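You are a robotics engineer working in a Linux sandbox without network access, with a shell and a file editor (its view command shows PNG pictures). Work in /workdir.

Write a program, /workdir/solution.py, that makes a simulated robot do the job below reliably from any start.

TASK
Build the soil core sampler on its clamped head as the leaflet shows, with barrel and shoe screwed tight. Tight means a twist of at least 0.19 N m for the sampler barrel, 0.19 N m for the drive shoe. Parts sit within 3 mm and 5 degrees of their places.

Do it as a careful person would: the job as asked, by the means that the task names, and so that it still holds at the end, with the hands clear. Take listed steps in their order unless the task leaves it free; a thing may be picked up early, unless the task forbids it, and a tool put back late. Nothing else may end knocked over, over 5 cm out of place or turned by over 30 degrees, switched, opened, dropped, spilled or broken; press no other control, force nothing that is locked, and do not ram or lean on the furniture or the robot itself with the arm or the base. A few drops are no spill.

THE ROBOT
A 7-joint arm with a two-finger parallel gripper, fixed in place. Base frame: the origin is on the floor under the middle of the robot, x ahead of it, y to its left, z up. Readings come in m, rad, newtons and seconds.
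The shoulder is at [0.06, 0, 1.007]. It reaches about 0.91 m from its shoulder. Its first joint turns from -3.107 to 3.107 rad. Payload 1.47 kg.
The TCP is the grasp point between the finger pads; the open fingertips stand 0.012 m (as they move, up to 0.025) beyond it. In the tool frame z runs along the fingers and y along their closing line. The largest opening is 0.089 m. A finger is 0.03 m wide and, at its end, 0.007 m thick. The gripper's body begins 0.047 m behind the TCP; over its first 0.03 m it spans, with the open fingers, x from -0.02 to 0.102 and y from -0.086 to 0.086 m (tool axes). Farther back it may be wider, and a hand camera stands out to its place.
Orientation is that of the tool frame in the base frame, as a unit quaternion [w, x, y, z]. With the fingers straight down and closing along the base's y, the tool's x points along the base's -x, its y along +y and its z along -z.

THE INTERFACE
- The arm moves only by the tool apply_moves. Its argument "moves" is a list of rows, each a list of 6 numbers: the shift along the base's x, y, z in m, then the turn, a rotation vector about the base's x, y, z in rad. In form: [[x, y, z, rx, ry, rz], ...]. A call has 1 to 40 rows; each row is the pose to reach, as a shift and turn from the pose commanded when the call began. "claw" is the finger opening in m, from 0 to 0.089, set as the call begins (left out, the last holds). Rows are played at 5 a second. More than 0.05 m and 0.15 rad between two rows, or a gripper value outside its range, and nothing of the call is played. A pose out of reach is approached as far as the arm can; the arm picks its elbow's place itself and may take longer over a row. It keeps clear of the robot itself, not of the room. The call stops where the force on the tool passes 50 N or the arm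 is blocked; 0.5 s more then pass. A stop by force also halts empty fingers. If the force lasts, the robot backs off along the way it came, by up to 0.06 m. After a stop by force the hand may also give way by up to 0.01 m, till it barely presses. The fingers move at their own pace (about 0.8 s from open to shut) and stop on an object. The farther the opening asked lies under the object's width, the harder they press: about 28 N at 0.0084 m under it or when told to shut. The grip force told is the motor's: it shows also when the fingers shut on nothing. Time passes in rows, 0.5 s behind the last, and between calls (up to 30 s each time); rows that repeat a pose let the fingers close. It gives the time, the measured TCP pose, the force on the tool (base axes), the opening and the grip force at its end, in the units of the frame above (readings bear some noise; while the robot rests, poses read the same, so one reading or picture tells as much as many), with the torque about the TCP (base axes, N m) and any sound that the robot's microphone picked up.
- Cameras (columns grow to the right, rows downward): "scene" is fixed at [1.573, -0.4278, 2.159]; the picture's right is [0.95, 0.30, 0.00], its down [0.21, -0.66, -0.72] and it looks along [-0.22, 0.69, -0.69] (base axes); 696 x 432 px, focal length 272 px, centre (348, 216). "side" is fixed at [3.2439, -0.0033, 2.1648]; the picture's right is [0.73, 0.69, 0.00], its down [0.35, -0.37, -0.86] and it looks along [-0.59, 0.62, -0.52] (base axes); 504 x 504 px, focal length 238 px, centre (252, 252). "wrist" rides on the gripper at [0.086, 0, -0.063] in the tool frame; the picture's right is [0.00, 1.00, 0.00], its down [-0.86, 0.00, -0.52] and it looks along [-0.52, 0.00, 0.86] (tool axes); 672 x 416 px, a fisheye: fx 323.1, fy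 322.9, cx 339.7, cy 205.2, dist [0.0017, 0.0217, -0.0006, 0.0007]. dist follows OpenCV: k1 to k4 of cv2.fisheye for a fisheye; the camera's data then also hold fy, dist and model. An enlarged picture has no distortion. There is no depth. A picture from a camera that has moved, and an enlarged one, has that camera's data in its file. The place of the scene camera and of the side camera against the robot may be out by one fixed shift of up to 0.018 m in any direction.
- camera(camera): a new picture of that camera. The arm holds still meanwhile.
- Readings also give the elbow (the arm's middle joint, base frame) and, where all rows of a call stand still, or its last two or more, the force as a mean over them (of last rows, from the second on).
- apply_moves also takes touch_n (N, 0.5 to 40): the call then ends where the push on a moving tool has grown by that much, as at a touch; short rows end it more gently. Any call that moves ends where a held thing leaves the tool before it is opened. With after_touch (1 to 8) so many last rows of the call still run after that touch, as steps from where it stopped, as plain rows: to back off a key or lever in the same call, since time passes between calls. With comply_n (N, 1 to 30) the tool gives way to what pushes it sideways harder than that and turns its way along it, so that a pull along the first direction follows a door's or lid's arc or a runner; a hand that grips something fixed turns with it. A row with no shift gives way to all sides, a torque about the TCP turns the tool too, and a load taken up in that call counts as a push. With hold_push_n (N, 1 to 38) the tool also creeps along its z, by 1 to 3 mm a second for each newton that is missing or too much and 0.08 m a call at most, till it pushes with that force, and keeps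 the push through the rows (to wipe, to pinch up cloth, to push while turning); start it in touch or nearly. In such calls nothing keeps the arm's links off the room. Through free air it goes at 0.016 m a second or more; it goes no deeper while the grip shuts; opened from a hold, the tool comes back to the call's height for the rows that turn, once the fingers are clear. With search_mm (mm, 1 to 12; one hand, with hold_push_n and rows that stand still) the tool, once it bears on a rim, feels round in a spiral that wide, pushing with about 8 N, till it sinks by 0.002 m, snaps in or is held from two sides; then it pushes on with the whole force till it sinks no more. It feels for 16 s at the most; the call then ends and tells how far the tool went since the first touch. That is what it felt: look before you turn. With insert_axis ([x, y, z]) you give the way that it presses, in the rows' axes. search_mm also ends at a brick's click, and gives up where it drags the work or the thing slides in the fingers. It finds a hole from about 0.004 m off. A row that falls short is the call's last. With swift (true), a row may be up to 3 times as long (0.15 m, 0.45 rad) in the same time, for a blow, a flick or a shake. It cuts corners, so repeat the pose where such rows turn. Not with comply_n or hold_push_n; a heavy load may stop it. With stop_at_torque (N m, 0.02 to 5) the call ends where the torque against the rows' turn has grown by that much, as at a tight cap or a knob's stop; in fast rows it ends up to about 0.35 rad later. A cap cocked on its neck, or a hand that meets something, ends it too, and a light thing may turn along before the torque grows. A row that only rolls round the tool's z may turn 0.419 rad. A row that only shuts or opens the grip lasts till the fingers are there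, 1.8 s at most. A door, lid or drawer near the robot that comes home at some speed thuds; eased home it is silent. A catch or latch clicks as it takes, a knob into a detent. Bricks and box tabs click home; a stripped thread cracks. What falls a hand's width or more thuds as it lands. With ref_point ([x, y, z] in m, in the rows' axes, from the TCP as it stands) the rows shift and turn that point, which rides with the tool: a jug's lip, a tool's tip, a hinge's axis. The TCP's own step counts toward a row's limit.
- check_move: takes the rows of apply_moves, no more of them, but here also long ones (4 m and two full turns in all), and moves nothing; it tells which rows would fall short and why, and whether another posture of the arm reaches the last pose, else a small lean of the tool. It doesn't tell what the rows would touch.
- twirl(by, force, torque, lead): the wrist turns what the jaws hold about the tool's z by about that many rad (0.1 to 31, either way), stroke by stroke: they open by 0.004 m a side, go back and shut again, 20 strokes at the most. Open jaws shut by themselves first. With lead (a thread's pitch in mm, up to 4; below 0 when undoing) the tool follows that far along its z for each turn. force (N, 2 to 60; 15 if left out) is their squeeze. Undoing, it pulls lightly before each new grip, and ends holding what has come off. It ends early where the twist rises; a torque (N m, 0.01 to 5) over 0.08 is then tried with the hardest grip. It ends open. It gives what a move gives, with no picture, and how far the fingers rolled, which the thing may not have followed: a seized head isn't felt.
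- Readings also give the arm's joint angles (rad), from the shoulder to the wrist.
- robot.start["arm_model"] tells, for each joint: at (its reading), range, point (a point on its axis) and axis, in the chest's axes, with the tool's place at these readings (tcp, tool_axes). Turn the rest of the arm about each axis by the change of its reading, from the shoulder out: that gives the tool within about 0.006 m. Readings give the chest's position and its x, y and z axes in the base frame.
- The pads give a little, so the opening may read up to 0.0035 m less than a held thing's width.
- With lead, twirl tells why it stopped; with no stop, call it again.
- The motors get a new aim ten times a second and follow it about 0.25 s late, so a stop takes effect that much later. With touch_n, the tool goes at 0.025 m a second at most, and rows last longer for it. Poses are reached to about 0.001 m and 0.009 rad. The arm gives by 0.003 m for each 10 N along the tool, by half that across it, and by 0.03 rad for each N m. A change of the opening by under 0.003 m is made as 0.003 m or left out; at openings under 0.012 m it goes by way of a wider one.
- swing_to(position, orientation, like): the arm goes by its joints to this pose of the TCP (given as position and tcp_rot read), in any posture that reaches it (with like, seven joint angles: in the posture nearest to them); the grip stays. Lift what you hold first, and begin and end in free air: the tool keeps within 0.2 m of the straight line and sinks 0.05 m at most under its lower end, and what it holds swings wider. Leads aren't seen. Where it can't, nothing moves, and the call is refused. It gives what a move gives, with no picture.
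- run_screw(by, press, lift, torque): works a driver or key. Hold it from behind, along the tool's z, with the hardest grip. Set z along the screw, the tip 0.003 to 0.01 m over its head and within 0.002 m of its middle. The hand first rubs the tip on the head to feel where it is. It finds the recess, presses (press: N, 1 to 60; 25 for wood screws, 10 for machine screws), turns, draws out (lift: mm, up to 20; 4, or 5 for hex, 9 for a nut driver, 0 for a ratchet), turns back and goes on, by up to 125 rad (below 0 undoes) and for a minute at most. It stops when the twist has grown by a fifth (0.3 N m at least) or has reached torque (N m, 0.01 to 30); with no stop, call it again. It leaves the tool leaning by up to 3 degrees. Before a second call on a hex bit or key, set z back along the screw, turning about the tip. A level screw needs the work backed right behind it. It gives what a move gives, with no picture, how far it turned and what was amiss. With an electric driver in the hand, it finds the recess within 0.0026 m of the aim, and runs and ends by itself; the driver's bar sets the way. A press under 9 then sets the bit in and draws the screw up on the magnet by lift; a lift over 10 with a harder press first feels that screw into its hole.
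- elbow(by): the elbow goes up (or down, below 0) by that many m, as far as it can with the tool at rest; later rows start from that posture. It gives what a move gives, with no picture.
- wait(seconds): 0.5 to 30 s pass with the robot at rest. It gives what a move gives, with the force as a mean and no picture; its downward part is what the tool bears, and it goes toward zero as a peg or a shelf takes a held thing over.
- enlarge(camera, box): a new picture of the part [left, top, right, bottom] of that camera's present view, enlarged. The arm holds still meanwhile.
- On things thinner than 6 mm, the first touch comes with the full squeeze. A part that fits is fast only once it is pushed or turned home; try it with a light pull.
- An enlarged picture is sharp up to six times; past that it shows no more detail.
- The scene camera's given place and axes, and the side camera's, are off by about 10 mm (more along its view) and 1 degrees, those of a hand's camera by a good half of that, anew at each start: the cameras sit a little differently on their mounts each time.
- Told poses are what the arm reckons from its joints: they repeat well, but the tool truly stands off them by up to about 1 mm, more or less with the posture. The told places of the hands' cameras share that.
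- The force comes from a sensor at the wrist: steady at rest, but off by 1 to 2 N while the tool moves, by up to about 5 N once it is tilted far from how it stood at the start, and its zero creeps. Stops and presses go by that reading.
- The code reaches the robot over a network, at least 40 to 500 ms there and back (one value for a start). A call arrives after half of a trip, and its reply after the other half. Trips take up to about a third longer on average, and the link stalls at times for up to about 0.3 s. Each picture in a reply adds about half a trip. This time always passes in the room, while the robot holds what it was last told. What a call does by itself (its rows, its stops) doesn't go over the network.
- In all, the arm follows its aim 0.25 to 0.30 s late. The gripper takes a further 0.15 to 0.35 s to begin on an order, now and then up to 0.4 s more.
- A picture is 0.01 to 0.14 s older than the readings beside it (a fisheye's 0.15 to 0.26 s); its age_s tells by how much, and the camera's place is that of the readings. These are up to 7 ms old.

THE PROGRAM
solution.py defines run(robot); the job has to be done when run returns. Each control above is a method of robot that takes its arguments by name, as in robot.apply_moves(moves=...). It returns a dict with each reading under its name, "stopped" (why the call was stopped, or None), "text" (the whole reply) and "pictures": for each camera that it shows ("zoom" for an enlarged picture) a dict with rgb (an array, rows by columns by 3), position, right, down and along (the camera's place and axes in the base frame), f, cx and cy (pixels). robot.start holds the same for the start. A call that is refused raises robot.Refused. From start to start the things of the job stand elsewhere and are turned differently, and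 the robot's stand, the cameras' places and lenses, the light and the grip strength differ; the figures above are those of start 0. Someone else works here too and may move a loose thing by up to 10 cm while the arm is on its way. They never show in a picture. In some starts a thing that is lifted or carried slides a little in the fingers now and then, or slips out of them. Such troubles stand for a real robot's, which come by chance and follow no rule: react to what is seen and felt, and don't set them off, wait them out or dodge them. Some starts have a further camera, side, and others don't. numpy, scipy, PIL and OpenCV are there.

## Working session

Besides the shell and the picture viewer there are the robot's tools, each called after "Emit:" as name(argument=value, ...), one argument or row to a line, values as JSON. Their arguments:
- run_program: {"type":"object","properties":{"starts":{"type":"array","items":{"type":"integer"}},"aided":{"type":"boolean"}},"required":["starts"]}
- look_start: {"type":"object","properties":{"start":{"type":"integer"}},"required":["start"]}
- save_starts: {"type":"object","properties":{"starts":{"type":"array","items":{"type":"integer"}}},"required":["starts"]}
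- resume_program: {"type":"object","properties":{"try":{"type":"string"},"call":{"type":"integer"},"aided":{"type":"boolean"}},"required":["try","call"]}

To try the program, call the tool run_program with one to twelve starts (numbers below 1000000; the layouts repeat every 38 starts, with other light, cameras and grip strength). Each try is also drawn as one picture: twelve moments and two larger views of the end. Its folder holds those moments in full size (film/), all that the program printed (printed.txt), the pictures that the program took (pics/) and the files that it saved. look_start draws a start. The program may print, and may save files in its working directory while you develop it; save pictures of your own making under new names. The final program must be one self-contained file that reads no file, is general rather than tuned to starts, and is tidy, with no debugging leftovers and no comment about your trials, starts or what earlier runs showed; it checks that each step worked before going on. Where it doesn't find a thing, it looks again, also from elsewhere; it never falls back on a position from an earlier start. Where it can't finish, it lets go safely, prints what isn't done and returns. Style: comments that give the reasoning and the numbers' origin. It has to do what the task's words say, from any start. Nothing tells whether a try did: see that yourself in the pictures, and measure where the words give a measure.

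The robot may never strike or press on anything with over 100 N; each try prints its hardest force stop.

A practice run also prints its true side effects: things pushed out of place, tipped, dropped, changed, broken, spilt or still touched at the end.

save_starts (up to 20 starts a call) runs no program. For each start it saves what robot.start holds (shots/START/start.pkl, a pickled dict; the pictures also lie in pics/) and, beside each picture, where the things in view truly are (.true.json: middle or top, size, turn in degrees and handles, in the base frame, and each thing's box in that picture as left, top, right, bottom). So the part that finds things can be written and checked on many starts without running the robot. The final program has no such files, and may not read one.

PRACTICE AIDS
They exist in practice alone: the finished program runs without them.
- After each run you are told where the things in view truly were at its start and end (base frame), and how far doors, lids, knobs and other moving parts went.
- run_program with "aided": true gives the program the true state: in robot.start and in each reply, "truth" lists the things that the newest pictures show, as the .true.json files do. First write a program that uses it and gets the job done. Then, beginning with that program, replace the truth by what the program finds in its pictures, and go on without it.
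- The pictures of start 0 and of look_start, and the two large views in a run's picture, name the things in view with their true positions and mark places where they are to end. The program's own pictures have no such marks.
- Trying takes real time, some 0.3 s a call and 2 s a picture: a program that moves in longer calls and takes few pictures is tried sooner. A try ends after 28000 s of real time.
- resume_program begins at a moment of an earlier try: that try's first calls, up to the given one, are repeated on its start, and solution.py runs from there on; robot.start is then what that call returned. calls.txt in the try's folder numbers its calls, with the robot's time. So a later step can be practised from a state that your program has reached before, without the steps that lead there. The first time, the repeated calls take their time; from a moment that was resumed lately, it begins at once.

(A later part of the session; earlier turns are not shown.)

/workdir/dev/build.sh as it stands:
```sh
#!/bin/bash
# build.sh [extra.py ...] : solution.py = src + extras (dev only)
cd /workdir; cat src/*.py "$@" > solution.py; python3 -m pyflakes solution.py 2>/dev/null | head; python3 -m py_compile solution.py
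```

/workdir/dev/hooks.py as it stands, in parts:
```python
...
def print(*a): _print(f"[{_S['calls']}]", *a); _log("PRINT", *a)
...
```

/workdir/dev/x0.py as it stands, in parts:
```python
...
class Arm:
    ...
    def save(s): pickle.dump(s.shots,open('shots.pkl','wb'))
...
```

```bash
cd /workdir && dev/build.sh && md5sum solution.py; for d in runs/028_start121 runs/028_start151; do echo "== $d"; grep -E "direct drive|two_step drive" $d/log.txt | head -4 | cut -c1-160; grep -B12 -A1 "has left the fingers" $d/log.txt | cut -c1-330; done
```

```text
69c3dfb49ff2666640805fed9405114d  solution.py
== runs/028_start121
[248  432.6] direct drive shoe cost 1.9 slant 0.0 mid [0.  0.  9.6] q [ 0.66  1.15 -0.    0.82 -0.    1.17  0.66] cpu 0.3
== runs/028_start151
[231  428.1] direct drive shoe cost 1.1 slant 0.0 mid [0.  0.  9.6] q [0.28 0.67 0.   1.69 0.   0.78 0.02] cpu 0.1
[ 54   76.8] apply move_in<pick<bring {'n': 1, 'd': [-0.1, -1.0, -10.9, -2.5, -1.7, -0.0]} p [0.5744, 0.3574, 0.8287] F [0.8, -0.4, 0.4] T [0.05, 0.08, -0.01] w 0.0392
[ 55   79.6] apply move_in<pick<bring {'n': 10, 'd': [0.6, 0.3, -48.2, -0.1, 1.5, 2.3], 'touch_n': 4.0} p [0.5747, 0.3579, 0.7802] F [0.0, -0.2, 0.1] T [0.04, 0.01, 0.01] w 0.0392
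[ 56   79.6] fit pic23 locate<fit_on_table<fit_either_way ejector piston sup 0.95 [0.574  0.3587 0.7525] [0.    0.001 1.   ] moved [0.3 0.6 0.4] n 117 true-err [-1.   0.7  0.5] tilt 0
[ 56   79.6] fit pic23 locate<fit_on_table<fit_either_way ejector piston sup 0.53 [0.5743 0.3589 0.7514] [-0.001 -0.003 -1.   ] moved [-0.3  0.  -0.6] n 140 true-err [-0.7  0.9 -0.6] tilt 0
[ 56   79.6] fit pic23 locate<fit_on_table<fit_either_way ejector piston sup 0.53 [0.5743 0.3589 0.7514] [-0.001 -0.002 -1.   ] moved [-1.1 -1.6 -0.6] n 140 true-err [-0.7  0.9 -0.6] tilt 0
[ 56   79.6] fit pic23 locate<fit_on_table<fit_either_way ejector piston sup 0.19 [0.5776 0.3614 0.7518] [ 0.002 -0.014 -1.   ] moved [ 0.6  0.2 -0.2] n 140 true-err [ 2.6  3.4 -0.2] tilt 0
[ 56   79.6] fit pic23 locate<fit_on_table<fit_either_way ejector piston sup 0.53 [0.5743 0.3589 0.7514] [-0.001 -0.003 -1.   ] moved [-0.3  0.  -0.6] n 140 true-err [-0.7  0.9 -0.6] tilt 0
[ 57   81.9] apply claw<pick<bring {'n': 2, 'd': [0.0, 0.0, 0.0, 0.0, 0.0, 0.0], 'claw': 0.014800000000000002} p [0.5747, 0.358, 0.7806] F [0.2, -0.2, 0.0] T [0.03, 0.02, 0.0] w 0.0244
[ 58   83.2] apply pick<bring<advance {'n': 3, 'd': [0.0, 0.0, 18.0, 0.0, 0.0, 0.0]} p [0.5751, 0.3582, 0.7981] F [0.4, -0.1, -0.2] T [0.01, 0.06, 0.0] w 0.0244
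[ 59   83.2] fit pic24 look_in_hand<pick<bring ejector piston sup 0.94 [0.5745 0.3588 0.7698] [0.001 0.006 1.   ] moved [-0.   0.   0.2] n 97 true-err [-0.5  0.8  0.8] tilt 0
[ 59   83.2] look_in_hand slant -0.5 mid [-0.5 -0.  28.2] cpu 0.1
[ 60   85.5] apply glide<travel<travel_to {'n': 12, 'd': [-55.5, -56.7, 75.6, 6.4, -1.3, -4.8]} p [0.5517, 0.335, 0.8488] F [0.6, -0.1, -0.4] T [0.0, 0.1, -0.01] w 0.0151 stopped in row 6: the held thing left the tool; the commanded pose is now the measured one
[ 60   85.5] PRINT ejector piston: it has left the fingers
[ 61   87.3] apply back_out<make_safe<run {'n': 5, 'd': [-0.3, 0.1, 60.0, 0.0, 0.0, 0.0]} p [0.5514, 0.3351, 0.9088] F [0.3, 0.1, -0.4] T [-0.02, 0.05, 0.0] w 0.0151
```

```bash
cd /workdir && python3 - <<'EOF'
import glob, json, numpy as np
from PIL import Image, ImageDraw
S = 380; m = Image.new("RGB", (S * 5, S * 2))
for r, (d, n) in enumerate((("025_start121", 257), ("026_start151", 338))):
    files = sorted(glob.glob(f"runs/{d}/pics/*_zoom.png")); k = [int(f[-12:-9]) for f in files].index(n)
    for i, f in enumerate(files[k - 2:k + 3]):
        c = json.load(open(f[:-3] + "json")); print(d, f[-12:-9], c["position"], "camera %.0f deg from straight down" % np.degrees(np.arccos(-c["along"][2])), "right", c["right"])
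        im = Image.open(f).convert("RGB").resize((S, S), Image.LANCZOS); ImageDraw.Draw(im).text((4, 4), d[-3:] + "/" + f[-12:-9], fill="yellow"); m.paste(im, (i * S, r * S))
m.save("/tmp/m.png")
EOF
sed -n 296,310p runs/026_start151/calls.txt | paste -sd'|'
```

```text
025_start121 249 [0.6233, 0.3812, 1.1495] camera 0 deg from straight down right [0.5626, -0.8267, -0.0023]
025_start121 253 [0.7106, 0.4336, 0.8909] camera 31 deg from straight down right [0.0035, -1.0, -0.0014]
025_start121 257 [0.7086, 0.4323, 0.8316] camera 31 deg from straight down right [-0.0049, -1.0, -0.0011]
025_start121 265 [0.4095, 0.4371, 1.1503] camera 0 deg from straight down right [0.7831, -0.6218, -0.0016]
025_start121 266 [0.4095, 0.4371, 1.1503] camera 0 deg from straight down right [0.7831, -0.6218, -0.0016]
026_start151 331 [0.5859, 0.3466, 1.1497] camera 0 deg from straight down right [0.5475, -0.8369, 0.0004]
026_start151 335 [0.7056, 0.2109, 0.8915] camera 31 deg from straight down right [0.5038, -0.8638, 0.0011]
026_start151 338 [0.7072, 0.2095, 0.8314] camera 31 deg from straight down right [0.5033, -0.8641, 0.0]
026_start151 353 [0.384, 0.3938, 1.1503] camera 0 deg from straight down right [0.771, -0.6368, -0.0021]
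026_start151 356 [0.5486, 0.142, 1.1498] camera 0 deg from straight down right [0.2749, -0.9614, 0.0015]
296 544.9 s apply_moves|297 545.1 s enlarge|298 546.3 s apply_moves|299 547.3 s apply_moves|300 548.3 s apply_moves|301 549.2 s apply_moves|302 550.2 s apply_moves|303 551.2 s apply_moves|304 552.9 s apply_moves|305 556.1 s apply_moves|306 557.0 s apply_moves|307 559.3 s swing_to|308 560.6 s swing_to|309 561.9 s swing_to|310 564.4 s apply_moves
```

View /tmp/m.png

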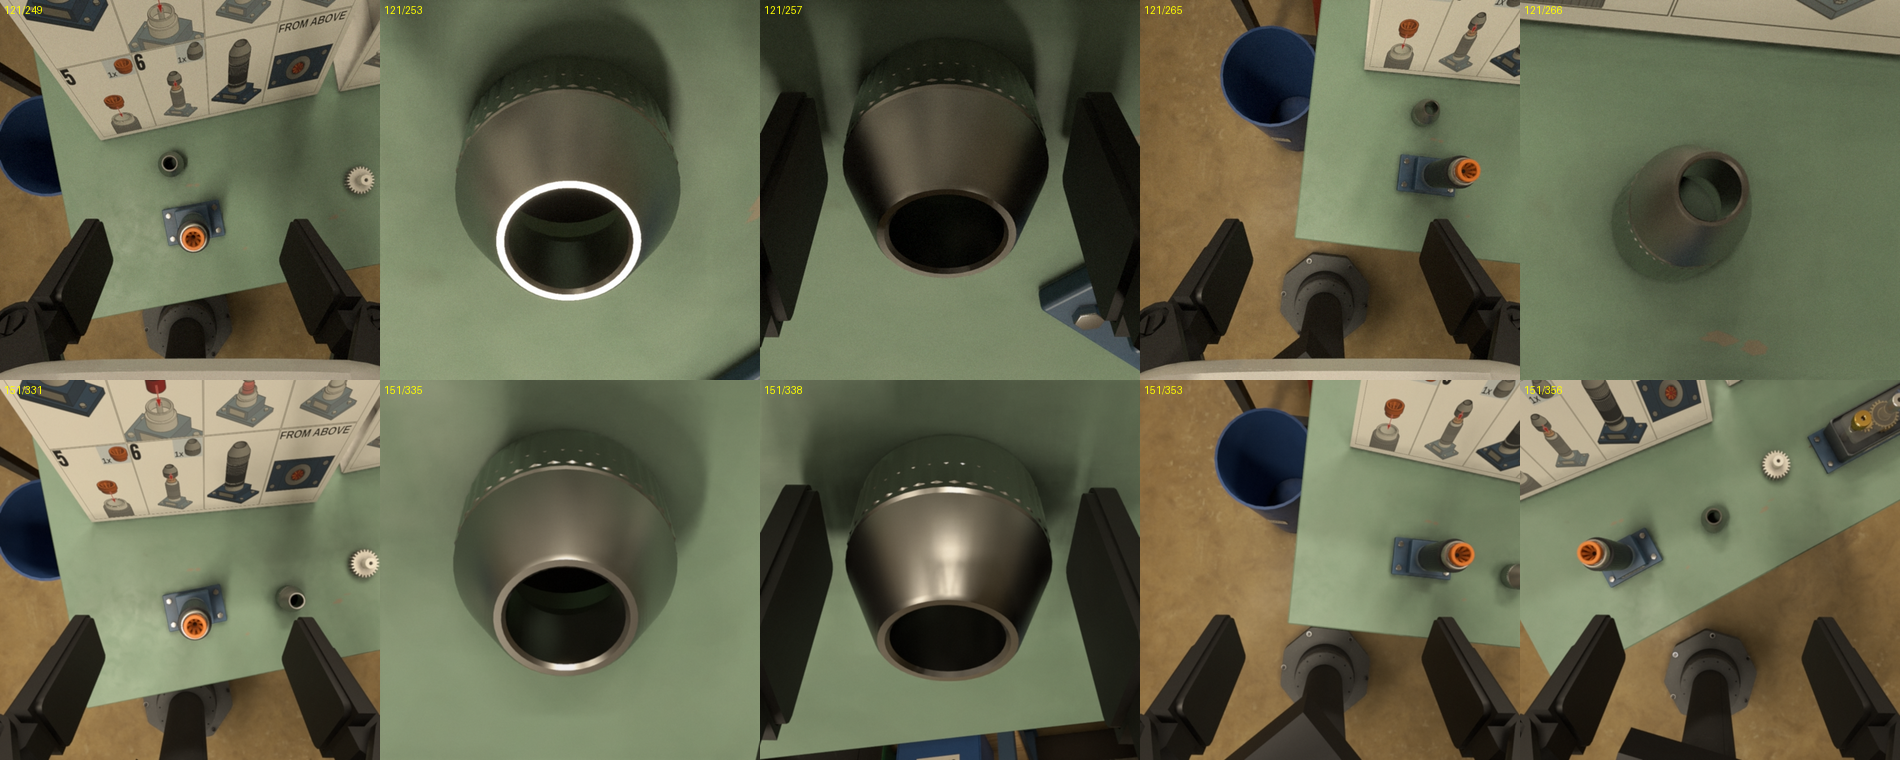

